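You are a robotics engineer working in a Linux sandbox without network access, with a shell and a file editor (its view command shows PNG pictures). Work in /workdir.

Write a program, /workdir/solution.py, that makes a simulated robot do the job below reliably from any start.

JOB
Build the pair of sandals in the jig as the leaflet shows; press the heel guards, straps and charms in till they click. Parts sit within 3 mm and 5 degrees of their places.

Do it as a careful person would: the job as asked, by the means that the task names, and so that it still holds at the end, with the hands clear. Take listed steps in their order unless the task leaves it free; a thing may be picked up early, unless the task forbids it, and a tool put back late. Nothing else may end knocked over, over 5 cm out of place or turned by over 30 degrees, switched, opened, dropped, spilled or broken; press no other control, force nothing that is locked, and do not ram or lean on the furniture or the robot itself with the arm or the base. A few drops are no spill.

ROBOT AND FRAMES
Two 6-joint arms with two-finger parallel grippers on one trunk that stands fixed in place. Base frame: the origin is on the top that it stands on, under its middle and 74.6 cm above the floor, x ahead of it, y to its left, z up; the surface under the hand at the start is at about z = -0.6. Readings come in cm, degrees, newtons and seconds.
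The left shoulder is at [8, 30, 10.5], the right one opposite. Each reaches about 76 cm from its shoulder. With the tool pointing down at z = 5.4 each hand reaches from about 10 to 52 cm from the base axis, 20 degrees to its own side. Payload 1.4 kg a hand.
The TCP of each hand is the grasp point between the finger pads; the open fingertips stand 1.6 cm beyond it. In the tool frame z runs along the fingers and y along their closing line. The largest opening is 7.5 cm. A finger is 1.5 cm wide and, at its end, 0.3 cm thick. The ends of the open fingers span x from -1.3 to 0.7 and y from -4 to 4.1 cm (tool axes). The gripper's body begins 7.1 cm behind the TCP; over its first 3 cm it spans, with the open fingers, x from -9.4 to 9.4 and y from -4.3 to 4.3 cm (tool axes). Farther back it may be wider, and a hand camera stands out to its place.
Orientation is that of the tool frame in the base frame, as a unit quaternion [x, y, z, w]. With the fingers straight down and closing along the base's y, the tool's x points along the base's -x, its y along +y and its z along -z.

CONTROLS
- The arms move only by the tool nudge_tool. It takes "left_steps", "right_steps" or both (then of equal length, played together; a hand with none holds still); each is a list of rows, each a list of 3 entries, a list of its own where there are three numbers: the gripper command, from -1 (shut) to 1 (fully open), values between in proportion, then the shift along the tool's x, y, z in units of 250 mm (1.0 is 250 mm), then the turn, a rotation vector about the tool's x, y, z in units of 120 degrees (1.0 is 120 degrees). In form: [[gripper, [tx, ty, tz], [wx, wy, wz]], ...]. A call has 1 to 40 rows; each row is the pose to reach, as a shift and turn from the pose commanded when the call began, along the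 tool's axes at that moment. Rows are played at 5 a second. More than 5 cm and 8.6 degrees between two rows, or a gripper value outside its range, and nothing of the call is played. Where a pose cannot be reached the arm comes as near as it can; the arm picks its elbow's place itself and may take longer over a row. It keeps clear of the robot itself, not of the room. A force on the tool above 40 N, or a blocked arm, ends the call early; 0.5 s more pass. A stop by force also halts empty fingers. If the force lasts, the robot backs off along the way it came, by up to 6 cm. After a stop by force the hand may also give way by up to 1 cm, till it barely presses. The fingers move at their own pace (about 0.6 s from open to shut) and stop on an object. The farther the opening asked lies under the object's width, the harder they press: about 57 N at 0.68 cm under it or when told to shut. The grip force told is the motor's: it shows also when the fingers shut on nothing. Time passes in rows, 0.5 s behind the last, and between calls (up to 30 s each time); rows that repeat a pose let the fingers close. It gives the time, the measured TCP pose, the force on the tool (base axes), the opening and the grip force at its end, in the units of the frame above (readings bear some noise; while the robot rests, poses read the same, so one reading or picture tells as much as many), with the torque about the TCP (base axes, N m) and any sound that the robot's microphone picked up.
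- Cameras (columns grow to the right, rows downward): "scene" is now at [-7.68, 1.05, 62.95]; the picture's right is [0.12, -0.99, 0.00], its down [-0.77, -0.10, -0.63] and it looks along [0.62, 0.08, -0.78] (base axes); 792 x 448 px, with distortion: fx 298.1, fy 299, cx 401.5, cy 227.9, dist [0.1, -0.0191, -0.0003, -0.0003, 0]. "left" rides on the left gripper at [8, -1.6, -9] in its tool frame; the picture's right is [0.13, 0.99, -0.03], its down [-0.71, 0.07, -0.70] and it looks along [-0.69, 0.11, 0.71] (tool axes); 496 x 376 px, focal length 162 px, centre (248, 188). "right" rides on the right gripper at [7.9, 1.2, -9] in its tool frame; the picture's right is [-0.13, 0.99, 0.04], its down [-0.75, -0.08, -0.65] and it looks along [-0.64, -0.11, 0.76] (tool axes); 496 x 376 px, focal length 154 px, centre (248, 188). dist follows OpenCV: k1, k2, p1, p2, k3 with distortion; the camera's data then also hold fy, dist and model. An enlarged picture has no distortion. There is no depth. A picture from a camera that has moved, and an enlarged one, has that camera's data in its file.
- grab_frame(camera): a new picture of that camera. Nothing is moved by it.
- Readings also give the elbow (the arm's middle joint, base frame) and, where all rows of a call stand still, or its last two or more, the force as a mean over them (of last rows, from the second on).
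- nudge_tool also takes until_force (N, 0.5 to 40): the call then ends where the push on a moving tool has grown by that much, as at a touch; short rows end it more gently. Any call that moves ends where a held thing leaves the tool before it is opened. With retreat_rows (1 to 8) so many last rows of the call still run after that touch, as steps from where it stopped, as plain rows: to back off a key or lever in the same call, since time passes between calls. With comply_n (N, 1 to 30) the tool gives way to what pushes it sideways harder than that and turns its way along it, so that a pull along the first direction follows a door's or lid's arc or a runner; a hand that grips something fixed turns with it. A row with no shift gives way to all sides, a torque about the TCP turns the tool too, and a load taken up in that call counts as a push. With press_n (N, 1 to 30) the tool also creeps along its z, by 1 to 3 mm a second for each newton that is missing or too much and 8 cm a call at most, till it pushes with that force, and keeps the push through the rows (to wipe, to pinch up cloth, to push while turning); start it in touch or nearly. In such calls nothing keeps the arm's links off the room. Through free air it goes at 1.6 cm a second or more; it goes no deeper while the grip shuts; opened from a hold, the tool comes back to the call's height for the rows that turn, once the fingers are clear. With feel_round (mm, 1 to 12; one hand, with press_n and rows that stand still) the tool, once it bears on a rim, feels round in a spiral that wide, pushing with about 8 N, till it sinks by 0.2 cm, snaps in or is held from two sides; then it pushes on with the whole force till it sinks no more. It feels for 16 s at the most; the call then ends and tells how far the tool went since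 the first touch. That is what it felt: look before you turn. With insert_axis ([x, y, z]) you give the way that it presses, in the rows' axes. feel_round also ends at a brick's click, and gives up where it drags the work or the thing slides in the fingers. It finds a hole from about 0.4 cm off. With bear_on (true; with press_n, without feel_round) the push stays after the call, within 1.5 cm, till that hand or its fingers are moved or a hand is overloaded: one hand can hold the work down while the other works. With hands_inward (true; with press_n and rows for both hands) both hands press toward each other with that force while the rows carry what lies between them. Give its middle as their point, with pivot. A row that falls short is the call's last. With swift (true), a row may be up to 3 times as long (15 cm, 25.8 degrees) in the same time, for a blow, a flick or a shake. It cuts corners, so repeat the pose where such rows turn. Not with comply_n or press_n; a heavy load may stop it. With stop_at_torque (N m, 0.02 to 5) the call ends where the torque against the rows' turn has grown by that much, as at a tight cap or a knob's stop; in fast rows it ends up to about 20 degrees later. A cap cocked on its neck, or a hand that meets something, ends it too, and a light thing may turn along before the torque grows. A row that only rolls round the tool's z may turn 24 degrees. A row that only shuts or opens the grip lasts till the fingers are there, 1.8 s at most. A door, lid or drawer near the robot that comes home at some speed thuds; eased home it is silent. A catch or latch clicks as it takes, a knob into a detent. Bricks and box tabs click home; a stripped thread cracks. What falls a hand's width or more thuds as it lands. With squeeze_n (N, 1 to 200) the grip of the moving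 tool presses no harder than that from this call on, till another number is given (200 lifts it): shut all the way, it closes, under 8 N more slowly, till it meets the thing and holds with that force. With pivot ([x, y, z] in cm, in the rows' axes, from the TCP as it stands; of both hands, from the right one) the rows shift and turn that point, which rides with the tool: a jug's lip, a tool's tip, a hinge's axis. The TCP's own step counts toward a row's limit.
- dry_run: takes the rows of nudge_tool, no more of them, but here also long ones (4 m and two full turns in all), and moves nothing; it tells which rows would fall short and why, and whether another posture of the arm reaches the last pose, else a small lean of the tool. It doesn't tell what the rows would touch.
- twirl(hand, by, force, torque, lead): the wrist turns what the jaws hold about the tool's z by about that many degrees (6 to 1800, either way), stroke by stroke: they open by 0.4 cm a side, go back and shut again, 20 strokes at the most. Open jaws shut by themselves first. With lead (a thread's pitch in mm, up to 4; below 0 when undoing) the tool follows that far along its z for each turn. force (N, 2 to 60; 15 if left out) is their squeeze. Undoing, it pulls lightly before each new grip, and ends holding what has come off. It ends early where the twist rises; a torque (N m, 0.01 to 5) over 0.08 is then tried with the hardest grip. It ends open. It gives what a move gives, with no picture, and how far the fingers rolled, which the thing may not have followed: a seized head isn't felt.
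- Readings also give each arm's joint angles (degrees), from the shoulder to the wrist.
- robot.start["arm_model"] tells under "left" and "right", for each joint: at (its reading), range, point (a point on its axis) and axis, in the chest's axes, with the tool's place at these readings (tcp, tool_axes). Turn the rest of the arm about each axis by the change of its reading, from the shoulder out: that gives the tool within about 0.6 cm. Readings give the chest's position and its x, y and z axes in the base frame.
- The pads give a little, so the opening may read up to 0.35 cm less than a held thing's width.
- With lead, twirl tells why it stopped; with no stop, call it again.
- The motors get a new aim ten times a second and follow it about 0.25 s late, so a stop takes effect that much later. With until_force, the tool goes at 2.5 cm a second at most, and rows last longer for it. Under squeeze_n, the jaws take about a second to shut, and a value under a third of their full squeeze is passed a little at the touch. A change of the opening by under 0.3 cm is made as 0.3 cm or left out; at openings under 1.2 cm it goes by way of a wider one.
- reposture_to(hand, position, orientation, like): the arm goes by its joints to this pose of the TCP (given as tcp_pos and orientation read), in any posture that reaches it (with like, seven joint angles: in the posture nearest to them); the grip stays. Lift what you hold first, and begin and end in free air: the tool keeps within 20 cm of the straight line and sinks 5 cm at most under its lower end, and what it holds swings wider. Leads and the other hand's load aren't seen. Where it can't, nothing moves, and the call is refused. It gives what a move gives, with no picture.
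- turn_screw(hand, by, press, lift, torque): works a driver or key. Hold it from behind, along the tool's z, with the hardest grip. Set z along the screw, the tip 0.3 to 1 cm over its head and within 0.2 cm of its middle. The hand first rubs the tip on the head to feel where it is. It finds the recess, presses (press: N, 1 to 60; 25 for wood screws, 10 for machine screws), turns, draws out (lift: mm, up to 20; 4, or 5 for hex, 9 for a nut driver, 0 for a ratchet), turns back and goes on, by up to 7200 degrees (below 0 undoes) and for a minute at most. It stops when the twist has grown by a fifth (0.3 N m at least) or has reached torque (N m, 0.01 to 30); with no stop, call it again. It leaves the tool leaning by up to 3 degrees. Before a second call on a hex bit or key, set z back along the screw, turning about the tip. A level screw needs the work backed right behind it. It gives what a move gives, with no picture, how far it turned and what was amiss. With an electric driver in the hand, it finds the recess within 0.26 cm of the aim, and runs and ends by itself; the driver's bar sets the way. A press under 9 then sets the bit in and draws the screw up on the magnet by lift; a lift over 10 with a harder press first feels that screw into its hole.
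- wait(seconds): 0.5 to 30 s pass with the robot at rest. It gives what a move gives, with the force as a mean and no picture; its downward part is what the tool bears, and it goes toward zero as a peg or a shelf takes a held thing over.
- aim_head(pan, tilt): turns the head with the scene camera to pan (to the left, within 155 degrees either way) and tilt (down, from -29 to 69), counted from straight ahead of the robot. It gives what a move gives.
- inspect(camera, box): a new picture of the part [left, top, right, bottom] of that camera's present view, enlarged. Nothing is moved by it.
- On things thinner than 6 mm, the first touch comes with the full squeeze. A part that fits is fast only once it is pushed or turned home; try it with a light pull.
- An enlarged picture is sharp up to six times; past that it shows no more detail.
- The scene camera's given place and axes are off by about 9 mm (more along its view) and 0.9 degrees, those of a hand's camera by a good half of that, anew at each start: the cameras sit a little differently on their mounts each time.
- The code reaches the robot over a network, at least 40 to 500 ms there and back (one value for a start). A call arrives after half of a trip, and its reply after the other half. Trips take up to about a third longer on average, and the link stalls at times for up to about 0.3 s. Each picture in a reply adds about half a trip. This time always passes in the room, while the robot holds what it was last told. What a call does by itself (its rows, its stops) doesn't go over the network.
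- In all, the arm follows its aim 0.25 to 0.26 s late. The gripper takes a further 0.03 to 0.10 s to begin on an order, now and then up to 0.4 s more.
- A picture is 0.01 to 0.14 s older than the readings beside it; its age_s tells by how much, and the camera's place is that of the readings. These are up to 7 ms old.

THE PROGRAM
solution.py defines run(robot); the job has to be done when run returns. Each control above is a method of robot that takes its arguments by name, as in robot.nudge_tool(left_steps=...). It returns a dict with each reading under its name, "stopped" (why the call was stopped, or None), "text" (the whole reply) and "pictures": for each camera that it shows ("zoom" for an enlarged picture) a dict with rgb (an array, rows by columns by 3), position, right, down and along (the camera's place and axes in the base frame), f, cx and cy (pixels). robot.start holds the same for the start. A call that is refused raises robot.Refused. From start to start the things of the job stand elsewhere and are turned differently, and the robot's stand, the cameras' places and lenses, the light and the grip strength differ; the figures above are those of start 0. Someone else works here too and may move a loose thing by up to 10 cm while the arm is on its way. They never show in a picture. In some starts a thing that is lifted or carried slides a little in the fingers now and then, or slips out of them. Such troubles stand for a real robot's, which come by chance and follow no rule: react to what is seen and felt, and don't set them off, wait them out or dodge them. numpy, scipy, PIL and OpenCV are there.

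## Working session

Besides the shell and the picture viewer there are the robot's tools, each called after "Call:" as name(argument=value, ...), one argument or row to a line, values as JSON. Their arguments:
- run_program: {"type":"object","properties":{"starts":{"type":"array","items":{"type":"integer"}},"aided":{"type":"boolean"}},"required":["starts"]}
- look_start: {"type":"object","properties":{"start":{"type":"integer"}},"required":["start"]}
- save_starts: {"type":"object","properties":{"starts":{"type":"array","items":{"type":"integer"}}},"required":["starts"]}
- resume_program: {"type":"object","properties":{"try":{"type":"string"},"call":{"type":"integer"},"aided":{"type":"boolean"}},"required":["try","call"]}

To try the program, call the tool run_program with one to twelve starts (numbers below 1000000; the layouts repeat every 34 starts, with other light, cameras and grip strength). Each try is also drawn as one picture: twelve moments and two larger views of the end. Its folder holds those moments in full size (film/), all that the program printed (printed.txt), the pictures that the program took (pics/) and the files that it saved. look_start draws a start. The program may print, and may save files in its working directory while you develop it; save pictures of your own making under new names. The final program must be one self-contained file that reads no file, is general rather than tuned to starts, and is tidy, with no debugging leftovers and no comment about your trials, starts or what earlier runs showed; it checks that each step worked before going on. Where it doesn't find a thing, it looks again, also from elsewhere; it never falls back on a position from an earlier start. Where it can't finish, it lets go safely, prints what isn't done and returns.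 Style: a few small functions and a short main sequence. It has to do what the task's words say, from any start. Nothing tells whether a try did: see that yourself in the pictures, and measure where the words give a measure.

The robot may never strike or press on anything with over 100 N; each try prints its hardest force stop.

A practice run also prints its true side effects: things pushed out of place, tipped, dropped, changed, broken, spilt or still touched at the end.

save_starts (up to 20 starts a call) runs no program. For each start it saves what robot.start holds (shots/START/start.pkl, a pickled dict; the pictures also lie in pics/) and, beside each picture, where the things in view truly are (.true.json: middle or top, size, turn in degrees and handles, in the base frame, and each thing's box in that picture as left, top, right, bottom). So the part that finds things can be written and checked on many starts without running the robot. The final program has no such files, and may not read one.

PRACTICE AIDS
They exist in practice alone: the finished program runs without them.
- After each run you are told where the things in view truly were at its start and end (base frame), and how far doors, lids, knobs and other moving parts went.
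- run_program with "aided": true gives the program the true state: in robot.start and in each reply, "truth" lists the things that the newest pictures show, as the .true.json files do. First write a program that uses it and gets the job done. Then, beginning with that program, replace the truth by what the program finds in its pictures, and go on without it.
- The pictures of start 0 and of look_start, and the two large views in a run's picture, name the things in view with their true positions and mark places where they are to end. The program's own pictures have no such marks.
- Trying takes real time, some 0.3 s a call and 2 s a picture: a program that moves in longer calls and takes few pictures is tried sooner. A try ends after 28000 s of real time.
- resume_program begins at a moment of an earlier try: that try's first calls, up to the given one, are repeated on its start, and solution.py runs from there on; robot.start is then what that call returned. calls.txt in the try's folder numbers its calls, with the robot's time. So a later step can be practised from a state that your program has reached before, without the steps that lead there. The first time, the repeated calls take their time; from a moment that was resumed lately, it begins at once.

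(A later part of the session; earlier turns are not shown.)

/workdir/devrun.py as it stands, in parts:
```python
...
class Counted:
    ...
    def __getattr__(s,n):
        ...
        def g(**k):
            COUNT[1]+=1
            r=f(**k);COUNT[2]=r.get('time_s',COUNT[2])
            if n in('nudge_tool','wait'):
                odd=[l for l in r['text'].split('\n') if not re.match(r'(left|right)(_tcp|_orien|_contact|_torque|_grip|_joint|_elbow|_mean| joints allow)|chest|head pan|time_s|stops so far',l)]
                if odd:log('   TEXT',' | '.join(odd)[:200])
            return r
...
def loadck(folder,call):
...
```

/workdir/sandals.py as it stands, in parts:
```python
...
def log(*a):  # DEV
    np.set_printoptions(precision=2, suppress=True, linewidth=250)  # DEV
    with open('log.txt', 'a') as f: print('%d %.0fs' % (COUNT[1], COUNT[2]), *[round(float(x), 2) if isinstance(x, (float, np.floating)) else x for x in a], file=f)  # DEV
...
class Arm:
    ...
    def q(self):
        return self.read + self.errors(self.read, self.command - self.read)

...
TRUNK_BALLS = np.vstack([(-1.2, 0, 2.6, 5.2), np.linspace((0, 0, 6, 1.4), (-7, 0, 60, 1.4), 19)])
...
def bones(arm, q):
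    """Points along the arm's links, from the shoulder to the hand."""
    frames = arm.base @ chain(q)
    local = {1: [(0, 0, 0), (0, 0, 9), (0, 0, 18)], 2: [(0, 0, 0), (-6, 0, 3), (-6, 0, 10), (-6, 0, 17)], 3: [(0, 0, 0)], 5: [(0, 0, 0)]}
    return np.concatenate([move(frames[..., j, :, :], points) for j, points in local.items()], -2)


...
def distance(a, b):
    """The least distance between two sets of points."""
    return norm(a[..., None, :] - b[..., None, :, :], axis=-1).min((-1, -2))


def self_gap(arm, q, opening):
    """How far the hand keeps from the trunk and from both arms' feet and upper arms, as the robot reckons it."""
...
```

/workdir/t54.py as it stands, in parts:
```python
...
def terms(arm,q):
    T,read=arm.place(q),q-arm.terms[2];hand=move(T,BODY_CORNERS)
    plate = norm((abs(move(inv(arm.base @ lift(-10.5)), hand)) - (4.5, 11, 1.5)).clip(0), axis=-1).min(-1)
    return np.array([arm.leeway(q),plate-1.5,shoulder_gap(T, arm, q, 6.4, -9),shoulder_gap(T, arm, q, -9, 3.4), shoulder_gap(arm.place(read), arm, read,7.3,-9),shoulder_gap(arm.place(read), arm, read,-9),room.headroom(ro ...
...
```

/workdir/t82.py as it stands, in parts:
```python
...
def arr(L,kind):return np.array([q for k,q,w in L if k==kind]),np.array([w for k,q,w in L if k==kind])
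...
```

```bash
cd /workdir && grep -H "leant\|hardest press" runs/05[0-9]*/log.txt | grep TEXT | sed 's/runs.//; s/.log.txt//; s/ [0-9]*s TEXT//; s/the commanded.*//; s/leant on something, //; s/out of reach, approached as far as the arm can//' | cut -c1-190; ls runs/056_start239/film
```

```text
051_start213:430 938s    TEXT the left forearm up to 22 N | stopped in row 7 (left hand): the arm was blocked; 
056_start239:471 938s    TEXT the right forearm up to 26 N | stopped in row 8 (right hand): the arm was blocked (forearm on the robot's body); 
056_start239:475 944s    TEXT the right forearm up to 6 N
056_start239:509 1010s    TEXT the right forearm up to 11 N
056_start239:513 1020s    TEXT right hand : row 14 (row 14: the arm would meet the robot's body; short by 0.4 cm and 5.0 degrees) | the right forearm up to 18 N
056_start239:517 1026s    TEXT the right forearm up to 49 N | hardest press of base, trunk or arm so far: 48 N | stopped in row 8 (right hand): the arm was blocked (forearm on the robot's bo
056_start239:520 1028s    TEXT hardest press of base, trunk or arm so far: 48 N
056_start239:521 1031s    TEXT hardest press of base, trunk or arm so far: 48 N
056_start239:522 1032s    TEXT hardest press of base, trunk or arm so far: 48 N
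056_start239:524 1038s    TEXT hardest press of base, trunk or arm so far: 48 N
056_start239:525 1039s    TEXT hardest press of base, trunk or arm so far: 48 N
056_start239:526 1040s    TEXT hardest press of base, trunk or arm so far: 48 N
056_start239:527 1042s    TEXT hardest press of base, trunk or arm so far: 48 N
056_start239:529 1046s    TEXT hardest press of base, trunk or arm so far: 48 N
056_start239:530 1048s    TEXT hardest press of base, trunk or arm so far: 48 N
056_start239:531 1050s    TEXT hardest press of base, trunk or arm so far: 48 N
056_start239:532 1052s    TEXT hardest press of base, trunk or arm so far: 48 N
056_start239:533 1056s    TEXT hardest press of base, trunk or arm so far: 48 N
056_start239:534 1058s    TEXT hardest press of base, trunk or arm so far: 48 N
056_start239:535 1060s    TEXT hardest press of base, trunk or arm so far: 48 N
056_start239:536 1062s    TEXT hardest press of base, trunk or arm so far: 48 N
056_start239:538 1064s    TEXT hardest press of base, trunk or arm so far: 48 N
056_start239:539 1066s    TEXT hardest press of base, trunk or arm so far: 48 N
056_start239:540 1067s    TEXT hardest press of base, trunk or arm so far: 48 N
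056_start239:542 1069s    TEXT hardest press of base, trunk or arm so far: 48 N
056_start239:543 1072s    TEXT hardest press of base, trunk or arm so far: 48 N
056_start239:544 1074s    TEXT hardest press of base, trunk or arm so far: 48 N
056_start239:545 1076s    TEXT hardest press of base, trunk or arm so far: 48 N
056_start239:547 1078s    TEXT hardest press of base, trunk or arm so far: 48 N
056_start239:548 1081s    TEXT hardest press of base, trunk or arm so far: 48 N
056_start239:549 1083s    TEXT hardest press of base, trunk or arm so far: 48 N
056_start239:550 1085s    TEXT hardest press of base, trunk or arm so far: 48 N
056_start239:552 1091s    TEXT hardest press of base, trunk or arm so far: 48 N
056_start239:553 1094s    TEXT hardest press of base, trunk or arm so far: 48 N
056_start239:554 1097s    TEXT hardest press of base, trunk or arm so far: 48 N
056_start239:557 1100s    TEXT hardest press of base, trunk or arm so far: 48 N
056_start239:558 1103s    TEXT hardest press of base, trunk or arm so far: 48 N
056_start239:559 1106s    TEXT hardest press of base, trunk or arm so far: 48 N
056_start239:560 1108s    TEXT hardest press of base, trunk or arm so far: 48 N
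056_start239:561 1110s    TEXT hardest press of base, trunk or arm so far: 48 N
056_start239:562 1112s    TEXT hardest press of base, trunk or arm so far: 48 N
056_start239:565 1115s    TEXT hardest press of base, trunk or arm so far: 48 N
056_start239:568 1121s    TEXT hardest press of base, trunk or arm so far: 48 N
056_start239:569 1123s    TEXT hardest press of base, trunk or arm so far: 48 N
056_start239:571 1126s    TEXT hardest press of base, trunk or arm so far: 48 N
056_start239:572 1129s    TEXT hardest press of base, trunk or arm so far: 48 N
056_start239:573 1132s    TEXT hardest press of base, trunk or arm so far: 48 N
056_start239:574 1136s    TEXT hardest press of base, trunk or arm so far: 48 N
056_start239:575 1137s    TEXT hardest press of base, trunk or arm so far: 48 N
056_start239:576 1138s    TEXT hardest press of base, trunk or arm so far: 48 N
056_start239:577 1140s    TEXT hardest press of base, trunk or arm so far: 48 N
056_start239:580 1144s    TEXT hardest press of base, trunk or arm so far: 48 N
056_start239:582 1147s    TEXT hardest press of base, trunk or arm so far: 48 N
056_start239:584 1148s    TEXT hardest press of base, trunk or arm so far: 48 N
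056_start239:586 1153s    TEXT hardest press of base, trunk or arm so far: 48 N
056_start239:587 1155s    TEXT hardest press of base, trunk or arm so far: 48 N
056_start239:589 1157s    TEXT hardest press of base, trunk or arm so far: 48 N
056_start239:590 1161s    TEXT hardest press of base, trunk or arm so far: 48 N
056_start239:591 1164s    TEXT hardest press of base, trunk or arm so far: 48 N
056_start239:592 1166s    TEXT hardest press of base, trunk or arm so far: 48 N
056_start239:593 1167s    TEXT hardest press of base, trunk or arm so far: 48 N
056_start239:594 1170s    TEXT hardest press of base, trunk or arm so far: 48 N
056_start239:596 1175s    TEXT hardest press of base, trunk or arm so far: 48 N
056_start239:597 1176s    TEXT hardest press of base, trunk or arm so far: 48 N
056_start239:599 1180s    TEXT hardest press of base, trunk or arm so far: 48 N
056_start239:600 1181s    TEXT hardest press of base, trunk or arm so far: 48 N
056_start239:601 1184s    TEXT hardest press of base, trunk or arm so far: 48 N
056_start239:602 1186s    TEXT hardest press of base, trunk or arm so far: 48 N
056_start239:604 1192s    TEXT hardest press of base, trunk or arm so far: 48 N
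056_start239:605 1197s    TEXT hardest press of base, trunk or arm so far: 48 N
056_start239:606 1198s    TEXT hardest press of base, trunk or arm so far: 48 N
056_start239:607 1200s    TEXT hardest press of base, trunk or arm so far: 48 N
056_start239:609 1202s    TEXT hardest press of base, trunk or arm so far: 48 N
056_start239:610 1206s    TEXT hardest press of base, trunk or arm so far: 48 N
056_start239:611 1207s    TEXT hardest press of base, trunk or arm so far: 48 N
056_start239:612 1208s    TEXT hardest press of base, trunk or arm so far: 48 N | stopped in row 3 (left hand): the held thing left the tool; 
056_start239:615 1212s    TEXT hardest press of base, trunk or arm so far: 48 N
056_start239:617 1218s    TEXT hardest press of base, trunk or arm so far: 48 N
056_start239:618 1220s    TEXT hardest press of base, trunk or arm so far: 48 N
056_start239:620 1224s    TEXT hardest press of base, trunk or arm so far: 48 N
056_start239:621 1225s    TEXT hardest press of base, trunk or arm so far: 48 N
056_start239:622 1228s    TEXT hardest press of base, trunk or arm so far: 48 N
056_start239:623 1232s    TEXT hardest press of base, trunk or arm so far: 48 N
056_start239:625 1236s    TEXT hardest press of base, trunk or arm so far: 48 N
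056_start239:626 1238s    TEXT hardest press of base, trunk or arm so far: 48 N
056_start239:628 1240s    TEXT hardest press of base, trunk or arm so far: 48 N
056_start239:629 1244s    TEXT hardest press of base, trunk or arm so far: 48 N
056_start239:630 1245s    TEXT hardest press of base, trunk or arm so far: 48 N
056_start239:631 1246s    TEXT hardest press of base, trunk or arm so far: 48 N
056_start239:632 1249s    TEXT hardest press of base, trunk or arm so far: 48 N
056_start239:634 1253s    TEXT hardest press of base, trunk or arm so far: 48 N
056_start239:635 1256s    TEXT hardest press of base, trunk or arm so far: 48 N
056_start239:639 1260s    TEXT hardest press of base, trunk or arm so far: 48 N
056_start239:640 1264s    TEXT hardest press of base, trunk or arm so far: 48 N
056_start239:641 1267s    TEXT hardest press of base, trunk or arm so far: 48 N
056_start239:642 1270s    TEXT hardest press of base, trunk or arm so far: 48 N
056_start239:643 1272s    TEXT hardest press of base, trunk or arm so far: 48 N
056_start239:644 1275s    TEXT hardest press of base, trunk or arm so far: 48 N
056_start239:645 1280s    TEXT hardest press of base, trunk or arm so far: 48 N
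056_start239:647 1282s    TEXT hardest press of base, trunk or arm so far: 48 N
056_start239:648 1284s    TEXT hardest press of base, trunk or arm so far: 48 N
056_start239:649 1287s    TEXT hardest press of base, trunk or arm so far: 48 N
056_start239:652 1288s    TEXT hardest press of base, trunk or arm so far: 48 N
056_start239:653 1292s    TEXT hardest press of base, trunk or arm so far: 48 N
056_start239:654 1294s    TEXT hardest press of base, trunk or arm so far: 48 N
056_start239:655 1295s    TEXT hardest press of base, trunk or arm so far: 48 N
056_start239:656 1297s    TEXT hardest press of base, trunk or arm so far: 48 N
056_start239:657 1299s    TEXT hardest press of base, trunk or arm so far: 48 N
056_start239:658 1301s    TEXT hardest press of base, trunk or arm so far: 48 N
056_start239:659 1302s    TEXT hardest press of base, trunk or arm so far: 48 N
056_start239:660 1306s    TEXT hardest press of base, trunk or arm so far: 48 N
056_start239:661 1308s    TEXT hardest press of base, trunk or arm so far: 48 N
056_start239:662 1310s    TEXT hardest press of base, trunk or arm so far: 48 N
056_start239:665 1313s    TEXT hardest press of base, trunk or arm so far: 48 N
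056_start239:668 1316s    TEXT hardest press of base, trunk or arm so far: 48 N
056_start239:671 1319s    TEXT hardest press of base, trunk or arm so far: 48 N
056_start239:672 1321s    TEXT hardest press of base, trunk or arm so far: 48 N
056_start239:674 1323s    TEXT hardest press of base, trunk or arm so far: 48 N
056_start239:675 1327s    TEXT hardest press of base, trunk or arm so far: 48 N
056_start239:676 1330s    TEXT hardest press of base, trunk or arm so far: 48 N
056_start239:677 1331s    TEXT hardest press of base, trunk or arm so far: 48 N
056_start239:678 1333s    TEXT hardest press of base, trunk or arm so far: 48 N
056_start239:679 1335s    TEXT hardest press of base, trunk or arm so far: 48 N
056_start239:682 1341s    TEXT hardest press of base, trunk or arm so far: 48 N
056_start239:683 1342s    TEXT hardest press of base, trunk or arm so far: 48 N
056_start239:685 1346s    TEXT hardest press of base, trunk or arm so far: 48 N
056_start239:686 1348s    TEXT hardest press of base, trunk or arm so far: 48 N
056_start239:687 1350s    TEXT hardest press of base, trunk or arm so far: 48 N
056_start239:688 1354s    TEXT hardest press of base, trunk or arm so far: 48 N
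056_start239:690 1359s    TEXT hardest press of base, trunk or arm so far: 48 N
056_start239:691 1361s    TEXT hardest press of base, trunk or arm so far: 48 N
056_start239:693 1364s    TEXT hardest press of base, trunk or arm so far: 48 N
056_start239:694 1367s    TEXT hardest press of base, trunk or arm so far: 48 N
056_start239:695 1369s    TEXT hardest press of base, trunk or arm so far: 48 N
056_start239:696 1370s    TEXT hardest press of base, trunk or arm so far: 48 N | stopped in row 3 (left hand): the held thing left the tool; 
056_start239:699 1374s    TEXT hardest press of base, trunk or arm so far: 48 N
056_start239:701 1379s    TEXT hardest press of base, trunk or arm so far: 48 N
056_start239:703 1383s    TEXT hardest press of base, trunk or arm so far: 48 N
056_start239:704 1384s    TEXT hardest press of base, trunk or arm so far: 48 N
056_start239:705 1386s    TEXT hardest press of base, trunk or arm so far: 48 N
056_start239:706 1390s    TEXT hardest press of base, trunk or arm so far: 48 N
056_start239:708 1394s    TEXT hardest press of base, trunk or arm so far: 48 N
056_start239:709 1396s    TEXT hardest press of base, trunk or arm so far: 48 N
056_start239:711 1398s    TEXT hardest press of base, trunk or arm so far: 48 N
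056_start239:712 1402s    TEXT hardest press of base, trunk or arm so far: 48 N
056_start239:713 1404s    TEXT hardest press of base, trunk or arm so far: 48 N
056_start239:714 1405s    TEXT hardest press of base, trunk or arm so far: 48 N
056_start239:715 1407s    TEXT hardest press of base, trunk or arm so far: 48 N
056_start239:717 1412s    TEXT hardest press of base, trunk or arm so far: 48 N
056_start239:718 1415s    TEXT hardest press of base, trunk or arm so far: 48 N
056_start239:721 1419s    TEXT hardest press of base, trunk or arm so far: 48 N
056_start239:722 1422s    TEXT hardest press of base, trunk or arm so far: 48 N
056_start239:723 1425s    TEXT hardest press of base, trunk or arm so far: 48 N
056_start239:724 1428s    TEXT hardest press of base, trunk or arm so far: 48 N
056_start239:725 1430s    TEXT hardest press of base, trunk or arm so far: 48 N
056_start239:726 1436s    TEXT hardest press of base, trunk or arm so far: 48 N
056_start239:728 1438s    TEXT hardest press of base, trunk or arm so far: 48 N
056_start239:729 1439s    TEXT hardest press of base, trunk or arm so far: 48 N
056_start239:730 1442s    TEXT hardest press of base, trunk or arm so far: 48 N
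056_start239:733 1443s    TEXT hardest press of base, trunk or arm so far: 48 N
056_start239:734 1447s    TEXT hardest press of base, trunk or arm so far: 48 N
056_start239:735 1450s    TEXT hardest press of base, trunk or arm so far: 48 N
056_start239:736 1452s    TEXT hardest press of base, trunk or arm so far: 48 N
056_start239:737 1454s    TEXT hardest press of base, trunk or arm so far: 48 N
056_start239:738 1455s    TEXT hardest press of base, trunk or arm so far: 48 N
056_start239:739 1457s    TEXT heard: snap | hardest press of base, trunk or arm so far: 48 N
056_start239:740 1459s    TEXT hardest press of base, trunk or arm so far: 48 N
056_start239:741 1461s    TEXT hardest press of base, trunk or arm so far: 48 N
056_start239:742 1465s    TEXT hardest press of base, trunk or arm so far: 48 N
056_start239:745 1468s    TEXT hardest press of base, trunk or arm so far: 48 N
056_start239:748 1470s    TEXT hardest press of base, trunk or arm so far: 48 N
056_start239:749 1473s    TEXT hardest press of base, trunk or arm so far: 48 N
056_start239:750 1474s    TEXT hardest press of base, trunk or arm so far: 48 N
056_start239:752 1478s    TEXT hardest press of base, trunk or arm so far: 48 N
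056_start239:753 1480s    TEXT hardest press of base, trunk or arm so far: 48 N
056_start239:754 1481s    TEXT hardest press of base, trunk or arm so far: 48 N
056_start239:755 1483s    TEXT hardest press of base, trunk or arm so far: 48 N
056_start239:757 1485s    TEXT hardest press of base, trunk or arm so far: 48 N
056_start239:758 1487s    TEXT left hand : row 4 (row 4: the arm would meet the robot's body; short by 0.6 cm and 3.0 degrees) | hardest press of base, trunk or arm so far: 48 N
056_start239:761 1490s    TEXT hardest press of base, trunk or arm so far: 48 N
056_start239:762 1493s    TEXT hardest press of base, trunk or arm so far: 48 N
056_start239:763 1494s    TEXT hardest press of base, trunk or arm so far: 48 N
< truncated lines 183-419 >
...T hardest press of base, trunk or arm so far: 48 N
056_start239:1112 2214s    TEXT hardest press of base, trunk or arm so far: 48 N
056_start239:1113 2217s    TEXT hardest press of base, trunk or arm so far: 48 N
056_start239:1114 2219s    TEXT hardest press of base, trunk or arm so far: 48 N
056_start239:1115 2221s    TEXT hardest press of base, trunk or arm so far: 48 N
056_start239:1116 2223s    TEXT hardest press of base, trunk or arm so far: 48 N
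056_start239:1117 2224s    TEXT heard: snap | hardest press of base, trunk or arm so far: 48 N
056_start239:1118 2227s    TEXT hardest press of base, trunk or arm so far: 48 N
056_start239:1119 2229s    TEXT hardest press of base, trunk or arm so far: 48 N
056_start239:1120 2231s    TEXT hardest press of base, trunk or arm so far: 48 N
056_start239:1123 2234s    TEXT hardest press of base, trunk or arm so far: 48 N
056_start239:1125 2246s    TEXT hardest press of base, trunk or arm so far: 48 N
056_start239:1126 2251s    TEXT hardest press of base, trunk or arm so far: 48 N
056_start239:1127 2253s    TEXT hardest press of base, trunk or arm so far: 48 N
056_start239:1129 2255s    TEXT hardest press of base, trunk or arm so far: 48 N
056_start239:1130 2257s    TEXT hardest press of base, trunk or arm so far: 48 N
056_start239:1131 2259s    TEXT hardest press of base, trunk or arm so far: 48 N
056_start239:1133 2262s    TEXT hardest press of base, trunk or arm so far: 48 N
056_start239:1134 2266s    TEXT hardest press of base, trunk or arm so far: 48 N
056_start239:1135 2269s    TEXT hardest press of base, trunk or arm so far: 48 N
056_start239:1136 2272s    TEXT hardest press of base, trunk or arm so far: 48 N
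056_start239:1137 2274s    TEXT hardest press of base, trunk or arm so far: 48 N
056_start239:1138 2275s    TEXT hardest press of base, trunk or arm so far: 48 N
056_start239:1140 2279s    TEXT hardest press of base, trunk or arm so far: 48 N
056_start239:1142 2283s    TEXT hardest press of base, trunk or arm so far: 48 N
056_start239:1143 2285s    TEXT hardest press of base, trunk or arm so far: 48 N
056_start239:1144 2287s    TEXT hardest press of base, trunk or arm so far: 48 N
056_start239:1145 2288s    TEXT hardest press of base, trunk or arm so far: 48 N
056_start239:1147 2294s    TEXT hardest press of base, trunk or arm so far: 48 N
056_start239:1148 2296s    TEXT hardest press of base, trunk or arm so far: 48 N
056_start239:1150 2298s    TEXT hardest press of base, trunk or arm so far: 48 N
056_start239:1151 2300s    TEXT hardest press of base, trunk or arm so far: 48 N
056_start239:1152 2302s    TEXT hardest press of base, trunk or arm so far: 48 N
056_start239:1154 2305s    TEXT hardest press of base, trunk or arm so far: 48 N
056_start239:1155 2308s    TEXT hardest press of base, trunk or arm so far: 48 N
056_start239:1156 2310s    TEXT hardest press of base, trunk or arm so far: 48 N
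056_start239:1157 2312s    TEXT hardest press of base, trunk or arm so far: 48 N
056_start239:1159 2317s    TEXT hardest press of base, trunk or arm so far: 48 N
056_start239:1160 2320s    TEXT hardest press of base, trunk or arm so far: 48 N
056_start239:1161 2323s    TEXT hardest press of base, trunk or arm so far: 48 N
056_start239:1164 2326s    TEXT hardest press of base, trunk or arm so far: 48 N
056_start239:1165 2330s    TEXT hardest press of base, trunk or arm so far: 48 N
056_start239:1166 2333s    TEXT hardest press of base, trunk or arm so far: 48 N
056_start239:1167 2336s    TEXT hardest press of base, trunk or arm so far: 48 N
056_start239:1168 2341s    TEXT hardest press of base, trunk or arm so far: 48 N
056_start239:1169 2346s    TEXT hardest press of base, trunk or arm so far: 48 N
056_start239:1170 2348s    TEXT hardest press of base, trunk or arm so far: 48 N
056_start239:1171 2350s    TEXT hardest press of base, trunk or arm so far: 48 N
056_start239:1172 2352s    TEXT hardest press of base, trunk or arm so far: 48 N
056_start239:1173 2357s    TEXT hardest press of base, trunk or arm so far: 48 N
056_start239:1174 2359s    TEXT hardest press of base, trunk or arm so far: 48 N
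056_start239:1175 2363s    TEXT hardest press of base, trunk or arm so far: 48 N
056_start239:1177 2371s    TEXT hardest press of base, trunk or arm so far: 48 N
056_start239:1178 2373s    TEXT hardest press of base, trunk or arm so far: 48 N
056_start239:1180 2375s    TEXT hardest press of base, trunk or arm so far: 48 N
056_start239:1181 2378s    TEXT hardest press of base, trunk or arm so far: 48 N
056_start239:1182 2381s    TEXT hardest press of base, trunk or arm so far: 48 N
056_start239:1183 2385s    TEXT hardest press of base, trunk or arm so far: 48 N
056_start239:1184 2388s    TEXT hardest press of base, trunk or arm so far: 48 N
056_start239:1185 2389s    TEXT hardest press of base, trunk or arm so far: 48 N
056_start239:1186 2391s    TEXT hardest press of base, trunk or arm so far: 48 N
056_start239:1189 2397s    TEXT hardest press of base, trunk or arm so far: 48 N
056_start239:1190 2400s    TEXT hardest press of base, trunk or arm so far: 48 N
056_start239:1191 2403s    TEXT hardest press of base, trunk or arm so far: 48 N
056_start239:1194 2406s    TEXT hardest press of base, trunk or arm so far: 48 N
056_start239:1195 2409s    TEXT hardest press of base, trunk or arm so far: 48 N
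056_start239:1196 2411s    TEXT hardest press of base, trunk or arm so far: 48 N
056_start239:1197 2413s    TEXT heard: snap | hardest press of base, trunk or arm so far: 48 N
056_start239:1198 2414s    TEXT hardest press of base, trunk or arm so far: 48 N
056_start239:1199 2416s    TEXT hardest press of base, trunk or arm so far: 48 N
056_start239:1200 2418s    TEXT hardest press of base, trunk or arm so far: 48 N
056_start239:1203 2422s    TEXT hardest press of base, trunk or arm so far: 48 N
056_start239:1204 2426s    TEXT hardest press of base, trunk or arm so far: 48 N
056_start239:1206 2432s    TEXT hardest press of base, trunk or arm so far: 48 N
056_start239:1207 2438s    TEXT hardest press of base, trunk or arm so far: 48 N
056_start239:1208 2439s    TEXT hardest press of base, trunk or arm so far: 48 N
056_start239:1209 2441s    TEXT hardest press of base, trunk or arm so far: 48 N
056_start239:1211 2443s    TEXT hardest press of base, trunk or arm so far: 48 N
056_start239:1212 2446s    TEXT hardest press of base, trunk or arm so far: 48 N
056_start239:1213 2448s    TEXT hardest press of base, trunk or arm so far: 48 N
056_start239:1215 2451s    TEXT hardest press of base, trunk or arm so far: 48 N
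056_start239:1216 2454s    TEXT hardest press of base, trunk or arm so far: 48 N
056_start239:1217 2457s    TEXT hardest press of base, trunk or arm so far: 48 N
056_start239:1218 2460s    TEXT hardest press of base, trunk or arm so far: 48 N
056_start239:1219 2462s    TEXT hardest press of base, trunk or arm so far: 48 N
056_start239:1220 2464s    TEXT hardest press of base, trunk or arm so far: 48 N
056_start239:1222 2467s    TEXT hardest press of base, trunk or arm so far: 48 N
056_start239:1223 2469s    TEXT hardest press of base, trunk or arm so far: 48 N
056_start239:1226 2473s    TEXT hardest press of base, trunk or arm so far: 48 N
056_start239:1227 2476s    TEXT hardest press of base, trunk or arm so far: 48 N
056_start239:1228 2479s    TEXT hardest press of base, trunk or arm so far: 48 N
056_start239:1229 2481s    TEXT hardest press of base, trunk or arm so far: 48 N
056_start239:1230 2483s    TEXT hardest press of base, trunk or arm so far: 48 N
056_start239:1231 2484s    TEXT heard: snap | hardest press of base, trunk or arm so far: 48 N
056_start239:1232 2486s    TEXT hardest press of base, trunk or arm so far: 48 N
056_start239:1233 2488s    TEXT hardest press of base, trunk or arm so far: 48 N
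056_start239:1234 2490s    TEXT hardest press of base, trunk or arm so far: 48 N
056_start239:1237 2492s    TEXT hardest press of base, trunk or arm so far: 48 N
056_start239:1239 2499s    TEXT hardest press of base, trunk or arm so far: 48 N
056_start239:1240 2501s    TEXT hardest press of base, trunk or arm so far: 48 N
056_start239:1242 2503s    TEXT hardest press of base, trunk or arm so far: 48 N
056_start239:1243 2506s    TEXT hardest press of base, trunk or arm so far: 48 N
056_start239:1244 2508s    TEXT hardest press of base, trunk or arm so far: 48 N
056_start239:1246 2511s    TEXT hardest press of base, trunk or arm so far: 48 N
056_start239:1247 2513s    TEXT hardest press of base, trunk or arm so far: 48 N
056_start239:1248 2515s    TEXT hardest press of base, trunk or arm so far: 48 N
056_start239:1250 2520s    TEXT hardest press of base, trunk or arm so far: 48 N
056_start239:1251 2522s    TEXT hardest press of base, trunk or arm so far: 48 N
056_start239:1252 2524s    TEXT hardest press of base, trunk or arm so far: 48 N
056_start239:1255 2528s    TEXT hardest press of base, trunk or arm so far: 48 N
056_start239:1256 2531s    TEXT hardest press of base, trunk or arm so far: 48 N
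056_start239:1257 2534s    TEXT hardest press of base, trunk or arm so far: 48 N
056_start239:1258 2536s    TEXT hardest press of base, trunk or arm so far: 48 N
056_start239:1259 2537s    TEXT hardest press of base, trunk or arm so far: 48 N
056_start239:1260 2539s    TEXT heard: snap | hardest press of base, trunk or arm so far: 48 N
056_start239:1261 2541s    TEXT hardest press of base, trunk or arm so far: 48 N
056_start239:1262 2542s    TEXT hardest press of base, trunk or arm so far: 48 N
056_start239:1263 2545s    TEXT hardest press of base, trunk or arm so far: 48 N
056_start239:1266 2549s    TEXT hardest press of base, trunk or arm so far: 48 N
056_start239:1268 2554s    TEXT hardest press of base, trunk or arm so far: 48 N
056_start239:1269 2556s    TEXT hardest press of base, trunk or arm so far: 48 N
056_start239:1271 2558s    TEXT hardest press of base, trunk or arm so far: 48 N
056_start239:1272 2560s    TEXT hardest press of base, trunk or arm so far: 48 N
056_start239:1273 2562s    TEXT hardest press of base, trunk or arm so far: 48 N
056_start239:1275 2566s    TEXT hardest press of base, trunk or arm so far: 48 N
056_start239:1276 2567s    TEXT hardest press of base, trunk or arm so far: 48 N
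056_start239:1277 2569s    TEXT hardest press of base, trunk or arm so far: 48 N
056_start239:1279 2575s    TEXT hardest press of base, trunk or arm so far: 48 N
056_start239:1280 2577s    TEXT hardest press of base, trunk or arm so far: 48 N
056_start239:1281 2579s    TEXT hardest press of base, trunk or arm so far: 48 N
056_start239:1284 2583s    TEXT hardest press of base, trunk or arm so far: 48 N
056_start239:1285 2586s    TEXT hardest press of base, trunk or arm so far: 48 N
056_start239:1286 2589s    TEXT hardest press of base, trunk or arm so far: 48 N
056_start239:1287 2592s    TEXT hardest press of base, trunk or arm so far: 48 N
056_start239:1288 2597s    TEXT hardest press of base, trunk or arm so far: 48 N
056_start239:1289 2599s    TEXT hardest press of base, trunk or arm so far: 48 N
056_start239:1290 2601s    TEXT heard: snap | hardest press of base, trunk or arm so far: 48 N
056_start239:1291 2602s    TEXT hardest press of base, trunk or arm so far: 48 N
056_start239:1292 2604s    TEXT hardest press of base, trunk or arm so far: 48 N
056_start239:1293 2606s    TEXT hardest press of base, trunk or arm so far: 48 N
056_start239:1296 2612s    TEXT hardest press of base, trunk or arm so far: 48 N
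056_start239:1297 2613s    TEXT hardest press of base, trunk or arm so far: 48 N
056_start239:1298 2616s    TEXT hardest press of base, trunk or arm so far: 48 N
056_start239:1300 2620s    TEXT hardest press of base, trunk or arm so far: 48 N
056_start239:1301 2622s    TEXT hardest press of base, trunk or arm so far: 48 N
056_start239:1303 2623s    TEXT hardest press of base, trunk or arm so far: 48 N
056_start239:1304 2626s    TEXT hardest press of base, trunk or arm so far: 48 N
056_start239:1305 2628s    TEXT hardest press of base, trunk or arm so far: 48 N
056_start239:1307 2631s    TEXT hardest press of base, trunk or arm so far: 48 N
056_start239:1308 2634s    TEXT hardest press of base, trunk or arm so far: 48 N
056_start239:1309 2636s    TEXT hardest press of base, trunk or arm so far: 48 N
056_start239:1310 2638s    TEXT hardest press of base, trunk or arm so far: 48 N
056_start239:1312 2643s    TEXT hardest press of base, trunk or arm so far: 48 N
056_start239:1313 2645s    TEXT hardest press of base, trunk or arm so far: 48 N
056_start239:1316 2649s    TEXT hardest press of base, trunk or arm so far: 48 N
056_start239:1317 2652s    TEXT hardest press of base, trunk or arm so far: 48 N
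056_start239:1318 2657s    TEXT hardest press of base, trunk or arm so far: 48 N
056_start239:1319 2659s    TEXT hardest press of base, trunk or arm so far: 48 N
056_start239:1320 2661s    TEXT heard: snap | hardest press of base, trunk or arm so far: 48 N
056_start239:1321 2662s    TEXT hardest press of base, trunk or arm so far: 48 N
056_start239:1322 2664s    TEXT hardest press of base, trunk or arm so far: 48 N
056_start239:1323 2666s    TEXT hardest press of base, trunk or arm so far: 48 N
056_start239:1326 2671s    TEXT hardest press of base, trunk or arm so far: 48 N
056_start239:1327 2674s    TEXT hardest press of base, trunk or arm so far: 48 N
056_start239:1329 2678s    TEXT hardest press of base, trunk or arm so far: 48 N
056_start239:1330 2680s    TEXT hardest press of base, trunk or arm so far: 48 N
056_start239:1332 2682s    TEXT hardest press of base, trunk or arm so far: 48 N
056_start239:1333 2685s    TEXT hardest press of base, trunk or arm so far: 48 N
056_start239:1334 2687s    TEXT hardest press of base, trunk or arm so far: 48 N
056_start239:1336 2690s    TEXT hardest press of base, trunk or arm so far: 48 N
056_start239:1337 2691s    TEXT hardest press of base, trunk or arm so far: 48 N
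056_start239:1338 2693s    TEXT hardest press of base, trunk or arm so far: 48 N
056_start239:1340 2697s    TEXT hardest press of base, trunk or arm so far: 48 N
056_start239:1341 2700s    TEXT hardest press of base, trunk or arm so far: 48 N
056_start239:1344 2703s    TEXT hardest press of base, trunk or arm so far: 48 N
056_start239:1345 2706s    TEXT hardest press of base, trunk or arm so far: 48 N
056_start239:1346 2711s    TEXT heard: snap | hardest press of base, trunk or arm so far: 48 N
056_start239:1347 2713s    TEXT hardest press of base, trunk or arm so far: 48 N
056_start239:1348 2715s    TEXT hardest press of base, trunk or arm so far: 48 N
056_start239:1349 2716s    TEXT hardest press of base, trunk or arm so far: 48 N
056_start239:1350 2718s    TEXT hardest press of base, trunk or arm so far: 48 N
056_start239:1353 2723s    TEXT hardest press of base, trunk or arm so far: 48 N
00_0s.png
01_58s.png
02_114s.png
03_262s.png
04_421s.png
05_649s.png
06_899s.png
07_1108s.png
08_1367s.png
09_1874s.png
10_2305s.png
11_2723s.png
```

```bash
cd /workdir && for r in 247 257 261; do grep -h "STOP\|out of reach" runs/056_start$r/log.txt | sed 's/  */ /g; s/ [0-9]*s TEXT//; s/hand out of reach, approached as far as the arm can: row[s0-9, to-]*//; s/ [0-9]*s STOP None//; s/\([0-9]\)\.[0-9][0-9]/\1/g' | paste - - | cut -c1-200; done
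```

```text
222 439s STOP stopped in row 2 (left hand): the held thing left the tool; the commanded pose is now the measured one [-20 46.4 68.7 28.6 7 10] [-20.9 46 68 28 6 10]	402 left (row 1: the arm would meet
402 [-24 -1.5 133 69 -7 17] [-24 0 139 67.5 -9 17]	414 left (row 23: the arm would meet the robot's body; short by 2.8 cm and 6.0 degrees)
414 [-16. 0 132 69 -4 12] [-16 2 137 68 -6 12]	428 left (row 22: the arm would meet the robot's body; short by 1.4 cm and 2.0 degrees)
428 [-13 -10 133 67 -2.9 16] [-13 -11 142 65.3 -4 16]	441 left (row 3: the arm would meet the robot's body; short by 2.6 cm and 5.0 degrees)
441 [-36. -3 135 69 -10 20] [-36 4 140 67 -13 20]	454 left (row 5: the arm would meet the robot's body; short by 2.2 cm and 6.0 degrees)
454 [-24.6 6 133 69 -9.1 12] [-26 7.6 137 69 -10 15]	467 left (row 9: the arm would meet the robot's body; short by 2.8 cm and 3.0 degrees)
467 [-10 9 134 72 -12 15] [-16 9 135 69 -7 11]	481 left (row 24: the arm would meet the robot's body; short by 0.9 cm and 1.0 degrees)
481 [-22 -10.9 134 67 -4 21.8 ] [-22 -11 137 66 -5 21]	493 left (row 22: the arm would meet the robot's body; short by 1.1 cm and 3.0 degrees)
493 [ -7. 9 131.5 71 -3 6.7 ] [ -7 11 133 70 -4.1 6]	508 left (row 1: the arm would meet the robot's body; short by 1.3 cm and 7.0 degrees)
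508 [-13.8 -20 131 67 -4 2] [-22 -11 143 64 -6 22]	538 left (row 10: the arm would meet the robot's body; short by 0.4 cm and 9.0 degrees)
538 [ 3 -24 136 64 -5 25] [ 8 -36 141. 60 -3 18]	575 left (row 2: the arm would meet the robot's body; short by 0.4 cm and 2.0 degrees)
575 [ 35 1.7 133 66 -6 16. ] [ 35 2 135 63 -6 15]	581 left (row 23: the arm would meet the robot's body; short by 3.1 cm and 1.0 degrees)
581 [ 42 -21 134 65.7 -0.3 23.7 ] [ 41 -25 142 62 -0 23]	586 left (row 7: the arm would meet the robot's body; short by 0.8 cm and 5.0 degrees)
586 [ 38.8 -13.1 135 66 -3.3 24.9 ] [ 37.6 -12 137 65 -4. 19]	661 1291s STOP stopped in row 10 (right hand): the held thing left the tool; the commanded pose is now the measured one [41 29 76 62 6.7 3
722 1414s STOP stopped in row 3 (left hand): the held thing left the tool; the commanded pose is now the measured one [-64 15 109 54 0 -75. ] [-64 15 110 53 -0 -74]	790 1543s STOP stopped in row 3 (ri
859 1677s STOP stopped in row 2 (right hand): the held thing left the tool; the commanded pose is now the measured one [19 49 60 43 1 5.1 ] [19.8 49 59 43 1 5]	972 1914s STOP stopped in row 2 (right h
159 left (row 10: the arm would meet the robot's body; short by 1.3 cm and 6.0 degrees)	159 [ 19.6 -48 146 39.4 -10 22.6 ] [ 19 -55.7 152 36 -12 18]
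216 450s STOP stopped in row 3 (left hand): the held thing left the tool; the commanded pose is now the measured one [-25 63 37 48 -37 -58] [-25 63 37 48 -37 -57.8 ]	400 left (row 24: the arm would me
400 [ -8.9 -4 133.8 68 -6.6 17] [ -9 -4 135 67 -7 16]	416 left (row 23: the arm would meet the robot's body; short by 0.3 cm and 1.0 degrees)
416 [ -0.9 -3 133 69 -5 13.3 ] [ -0 -1 139 67.4 -7 13]	446 left (row 1: the arm would meet the robot's body; short by 2.5 cm and 5.0 degrees)
446 [ 0 -3 134 70 3 26] [ 0 4 138 70 4 26]	463 left (row 2: the arm would meet the robot's body; short by 0.4 cm and 1.0 degrees)
463 [-16 -4 133 70 -0 21.2 ] [-16 -2 141 68 -1 21]	480 left (row 4: the arm would meet the robot's body; short by 0.5 cm and 1.0 degrees)
480 [-10.9 1 137 70.9 0 31] [-10 2.6 139 70 0 31]	497 left (row 3: the arm would meet the robot's body; short by 3.2 cm and 7.0 degrees)
497 [ -5.9 2 133 70 2 22] [ -5 5 138 70 4 22]	529 left (row 10: the arm would meet the robot's body; short by 0.3 cm and 5.0 degrees)
529 [ 30 -28 136 63 -3 24] [ 32 -37 139 59 -3 18]	687 1455s STOP stopped in row 2 (left hand): the held thing left the tool; the commanded pose is now the measured one [-62 -11.9 140 52.8 -2 33] [-62 
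860 1836s STOP stopped in row 3 (right hand): the held thing left the tool; the commanded pose is now the measured one [ 72 -9 144 14 32 30] [ 72 -9 144 14.5 32 30.9 ]	880 1882s STOP stopped in row 2 
31 left (row 12: the arm would meet the robot's body; short by 0.9 cm and 9.0 degrees)	31 [-33 -41.1 142 52 -16 23] [ 15 -18 118 69 -4 -28]
34 left (row 2: the arm would meet the robot's body; short by 0.9 cm and 7.0 degrees)	34 [-33 -41 142 52 -16.5 23] [ -9 -39 146 27 0 -1]
435 1005s STOP stopped in row 3 (left hand): the held thing left the tool; the commanded pose is now the measured one [ 71 4 133 -2 4.7 4.3 ] [ 71 4 133 -2 4 4]	881 left (row 2: the arm would meet the
881 [ 43 -22 133 69.7 0 19] [ 42 -26 143 64 0 31]	887 left (row 2: the arm would meet the robot's body; short by 1.5 cm and 4.0 degrees)
887 [ 44 -22.9 133 69.8 0 19.6 ] [ 41.8 -18 139 64 -2 22]	901 left (row 6: the arm would meet the robot's body; short by 0.4 cm and 2.0 degrees)
901 [ 35 -19.1 145 58 -2.9 32] [ 35 -18 147 55 -3 32]	905 left (row 4: the arm would meet the robot's body; short by 0.8 cm and 7.0 degrees)
905 [ 36.2 -35. 145.6 58 -2 31] [ 54.3 -19 123 75 -0 -1]	
```

```bash
cd /workdir && export OPENBLAS_NUM_THREADS=1
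sed -i 's/|chest|head pan|time_s|stops so far/|chest|head pan|time_s|stops so far|hardest press/' devrun.py
sed -i '/TEXT hardest press/d; s/ | hardest press of base, trunk or arm so far: 48 N//' runs/056_start239/log.txt
cat > t94.py <<'E'
import glob,re
from devrun import *
np.set_printoptions(precision=1,suppress=True,linewidth=200)
for d in sorted(glob.glob('runs/056_start*')):
    L=open(d+'/log.txt').read().split('\n');b=None
    for n,l in enumerate(L):
        if 'would meet' in l:
            b=b or loadck(d[5:],min(int(f[-8:-4]) for f in glob.glob(d+'/ck*')))
            a=b.arms['right hand' in l];q=np.array([[float(x) for x in s.split()] for s in re.findall(r'\[(.*?)\]',L[n+1])])
            print(d[-3:],l.split()[0],a.side[0],q[0].round().astype(int),np.array([self_gap(a,q[0]+a.terms[2],w) for w in (0,2.5,4,6,7.5)]))
E
python3 t94.py; ls t8[2-6].py; head -c 1500 t82.py
```

```text
239 501 r [112 -12 134  61   0 -52] [4.  2.9 2.3 1.6 1. ]
239 505 r [113 -12 133  62   0 -48] [4.1 3.2 2.6 1.9 1.4]
239 513 r [ 98 -13 124  65   0  -2] [0.4 0.2 0.2 0.4 0.6]
239 758 l [-82  -3 132  64   0   7] [1.3 1.3 1.3 1.3 1.3]
247 402 l [-25  -2 134  69  -7  18] [2.9 2.9 2.9 2.9 2.9]
247 414 l [-16   0 133  69  -5  13] [1.9 1.9 1.9 1.9 1.9]
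247 428 l [-13 -10 133  68  -3  16] [2.4 2.4 2.4 2.4 2.4]
247 441 l [-36  -3 136  69 -11  20] [3.3 3.1 2.8 2.4 2.2]
247 454 l [-25   7 133  69  -9  13] [2.2 2.2 2.2 2.2 2.2]
247 467 l [-10   9 134  73 -13  16] [2.6 2.6 2.6 2.3 2. ]
247 481 l [-22 -11 135  67  -4  22] [3.4 3.4 3.4 3.4 3.3]
247 493 l [ -7   9 132  72  -3   7] [0.9 0.9 0.9 0.9 0.9]
247 508 l [-14 -20 132  68  -5   2] [0.6 0.6 0.6 0.6 0.6]
247 538 l [  3 -25 137  64  -5  26] [4.1 3.8 3.5 3.1 2.9]
247 575 l [ 35   2 133  67  -6  16] [2.7 2.7 2.7 2.7 2.7]
247 581 l [ 42 -22 135  66   0  24] [3.6 3.6 3.6 3.6 3.6]
247 586 l [ 39 -13 136  67  -3  25] [2.9 2.9 3.  3.  2.9]
256 319 l [-89  34  70  73  -2  -1] [4.4 4.2 4.1 4.  3.7]
257 159 l [ 20 -49 147  39 -10  23] [3.3 3.3 3.3 3.3 3.3]
257 400 l [ -9  -5 134  69  -7  17] [2.8 2.8 2.8 2.8 2.8]
257 416 l [ -1  -4 133  69  -5  13] [2. 2. 2. 2. 2.]
257 446 l [  1  -3 134  70   4  26] [3.4 3.4 3.2 3.1 3. ]
257 463 l [-17  -4 134  70   0  21] [2.9 2.9 2.9 2.9 2.9]
257 480 l [-11   2 138  71   0  31] [2.1 1.5 1.2 0.8 0.6]
257 497 l [ -6   3 133  71   3  22] [2.8 2.8 2.8 2.8 2.8]
257 529 l [ 30 -29 136  63  -3  25] [4.  4.  4.  3.8 3.7]
259 885 l [-26 -37 144  40  -8  18] [3. 3. 3. 3. 3.]
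261 31 l [-34 -41 143  53 -16  23] [4. 4. 4. 4. 4.]
261 34 l [-34 -41 143  53 -16  23] [4. 4. 4. 4. 4.]
261 881 l [ 43 -23 133  70   0  19] [2.6 2.6 2.6 2.6 2.6]
261 887 l [ 45 -23 133  70   0  20] [2.6 2.6 2.6 2.6 2.6]
261 901 l [ 36 -19 146  59  -3  32] [2.1 1.9 1.6 1.2 0.9]
261 905 l [ 36 -35 146  58  -3  32] [2.4 2.1 1.7 1.2 1. ]
263 45 l [-90  -2 111  78 -45 -97] [2.5 2.5 2.5 2.5 2.5]
263 771 l [  2 -39 138  52 -11  13] [2.8 2.8 2.8 2.8 2.8]
268 79 r [89 24 81 59 42 92] [5.7 5.7 5.7 5.7 5.7]
268 450 l [-42 -27 135  70  -3  24] [3.5 3.2 3.  2.7 2.6]
268 474 l [-51 -27 133  72  -3  17] [2.3 2.3 2.3 2.3 2.2]
t82.py
t83.py
t84.py
t85.py
t86.py
import pickle,re
from sandals import *
np.set_printoptions(precision=1,suppress=True,linewidth=200)
o=[(k,p,w,t) for n,w in (('054_start7',7.5),('054_start13',7.5),('055_start7',0)) for k,p,_,t in pickle.load(open('/workdir/runs/%s/dry2.pkl'%n,'rb'))[0]]
B=[];F=[];why=Counter()
for k,p,w,t in o:
    m=re.search(r'\(row (\d+): ([^;]*); short by ([\d.]+) cm and ([\d.]+)',t)
    if not m:F+=[(k,q,w) for q in p[11::3]];continue
    i,s=int(m[1])-1,float(m[3]);why[k,m[2][-14:],i>11]+=1
    if i>11 and 'meet' in m[2] and s<1.2:
        d=norm(forward(p[i])[:3,3]-forward(p[i-1])[:3,3]);B.append((k,p[i]+(p[i-1]-p[i])*s/d,w))
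def arr(L,kind):return np.array([q for k,q,w in L if k==kind]),np.array([w for k,q,w in L if k==kind])
base=pose((6,-30,10.5));obase=pose((6,30,10.5));oq=np.array([50,-30,79,75,0,0.])
class A:pass
a=A();a.base=base;b=A();b.base=obase
if __name__=='__main__':
    print(why)
    pc=lambda v:np.percentile(v,[0,5,25,50,75,95,100])
    q,w=arr(B,'own');T=base@forward(q);g=np.minimum(shoulder_gap(T,a,q),shoulder_gap(T,a,q,6.4,3.4));print('own',len(q),pc(g),[np.median(g[w==x]).round(1) for x in (0,2.5,7.5)])
    for i in np.argsort(-g)[:12]:print(q[i],g[i].round(1),w[i],T[i,:3,3]-(6,-30,0))
    q,w=arr(B,'other');T=base@forward(q);print('other',len(q),pc(shoulder_gap(T,b,oq)))
    q,w=arr(B,'trunk');T=base@forward(q);tr=np.linspace((0,0,0),(-7,0,60),13)
    g=np.minimum(distance(bones(a,q),tr)-11.5,distance(move(T,BODY_CORNERS),tr)-6.5);print('trunk',len(q),pc(g),pc(dis
```

```bash
cd /workdir && export OPENBLAS_NUM_THREADS=1 && python3 - <<'E'
from t82 import *
for q in ([109,-16.8,129.9,67,-1,2.6],[111.7,-11.7,134.4,61,0,-52],[112.7,-11.8,133,62,0,-48],[97.9,-13,124,65,.5,-2],[97.4,-13,124,65,1,-27]):
    q=np.array(q,float);print(bones(a,q)[3:].round(1).tolist())
q,w=arr(B,'trunk');L=bones(a,q);d=distance(L,TRUNK_BALLS[:,:3])
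print(len(q))
hi=L[:,-2,2]>27
for i in np.flatnonzero(hi)[np.argsort(-d[hi])][:14]:print(q[i].round(),L[i,-2].round(1),d[i].round(1))
im=[cv2.imread('runs/056_start239/film/%s.png'%n) for n in ('00_0s','06_899s')];print(im[0].shape)
cv2.imwrite('v/a.png',np.hstack(im))
E
```

```text
[[7.8, -35.3, 35.8], [6.2, -30.5, 40.1], [4.1, -24.4, 37.4], [2.0, -18.3, 34.6], [-0.3, -11.8, 31.7], [-0.3, -11.8, 24.3]]
[[7.2, -33.1, 36.4], [5.1, -27.8, 39.8], [2.9, -22.3, 36.0], [0.8, -16.8, 32.2], [-1.6, -10.9, 28.2], [-1.4, -11.4, 20.8]]
[[7.3, -33.1, 36.3], [5.1, -27.9, 39.9], [2.8, -22.4, 36.3], [0.5, -16.9, 32.7], [-2.0, -10.9, 28.8], [-1.8, -11.3, 21.4]]
[[6.5, -33.9, 36.2], [5.9, -29.0, 40.7], [5.0, -22.5, 38.2], [4.1, -16.1, 35.7], [3.1, -9.1, 33.0], [3.0, -8.6, 25.7]]
[[6.5, -33.9, 36.2], [5.9, -29.0, 40.7], [5.0, -22.5, 38.2], [4.2, -16.0, 35.7], [3.3, -9.1, 33.0], [3.2, -8.6, 25.7]]
489
[ 35. -14. 137.  59. -36. -37.] [ 22.  -18.7  27.7] 30.0
[ 39. -24. 145.  61.  -2.  62.] [ 18.1 -20.3  27.2] 28.3
[ 59. -18. 139.  72.  19.  95.] [ 15.4 -14.6  28.2] 22.9
[ 69. -26. 146.  40.   8. -22.] [ 11.3 -16.3  27. ] 19.8
[ 69. -26. 146.  40.   8. -22.] [ 11.3 -16.3  27. ] 19.8
[ 80. -26. 144.  64.   6. -81.] [  8.5 -15.4  28.3] 18.7
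[ 70.   5. 121.  53. -15.  55.] [15.4 -4.1 27.3] 17.6
[76. 23. 96. 76. 10. 65.] [14.8  5.8 28. ] 16.4
[ 73.   1. 122.  46. -19. -10.] [13.6 -5.  28.7] 16.4
[ 75.  18. 105.  64.  -2.  71.] [14.6  2.7 27.4] 16.2
[ 73.   5. 121.  54. -10.  68.] [13.9 -3.5 27.2] 16.0
[ 76.  18. 104.  68.  -7.  19.] [14.3  3.  27.9] 15.9
[ 75.  11. 113.  56. -13.  83.] [14.1 -0.6 27.7] 15.9
[ 74.   5. 121.  52. -15.  58.] [13.7 -3.5 27.3] 15.8
(400, 640, 3)
```

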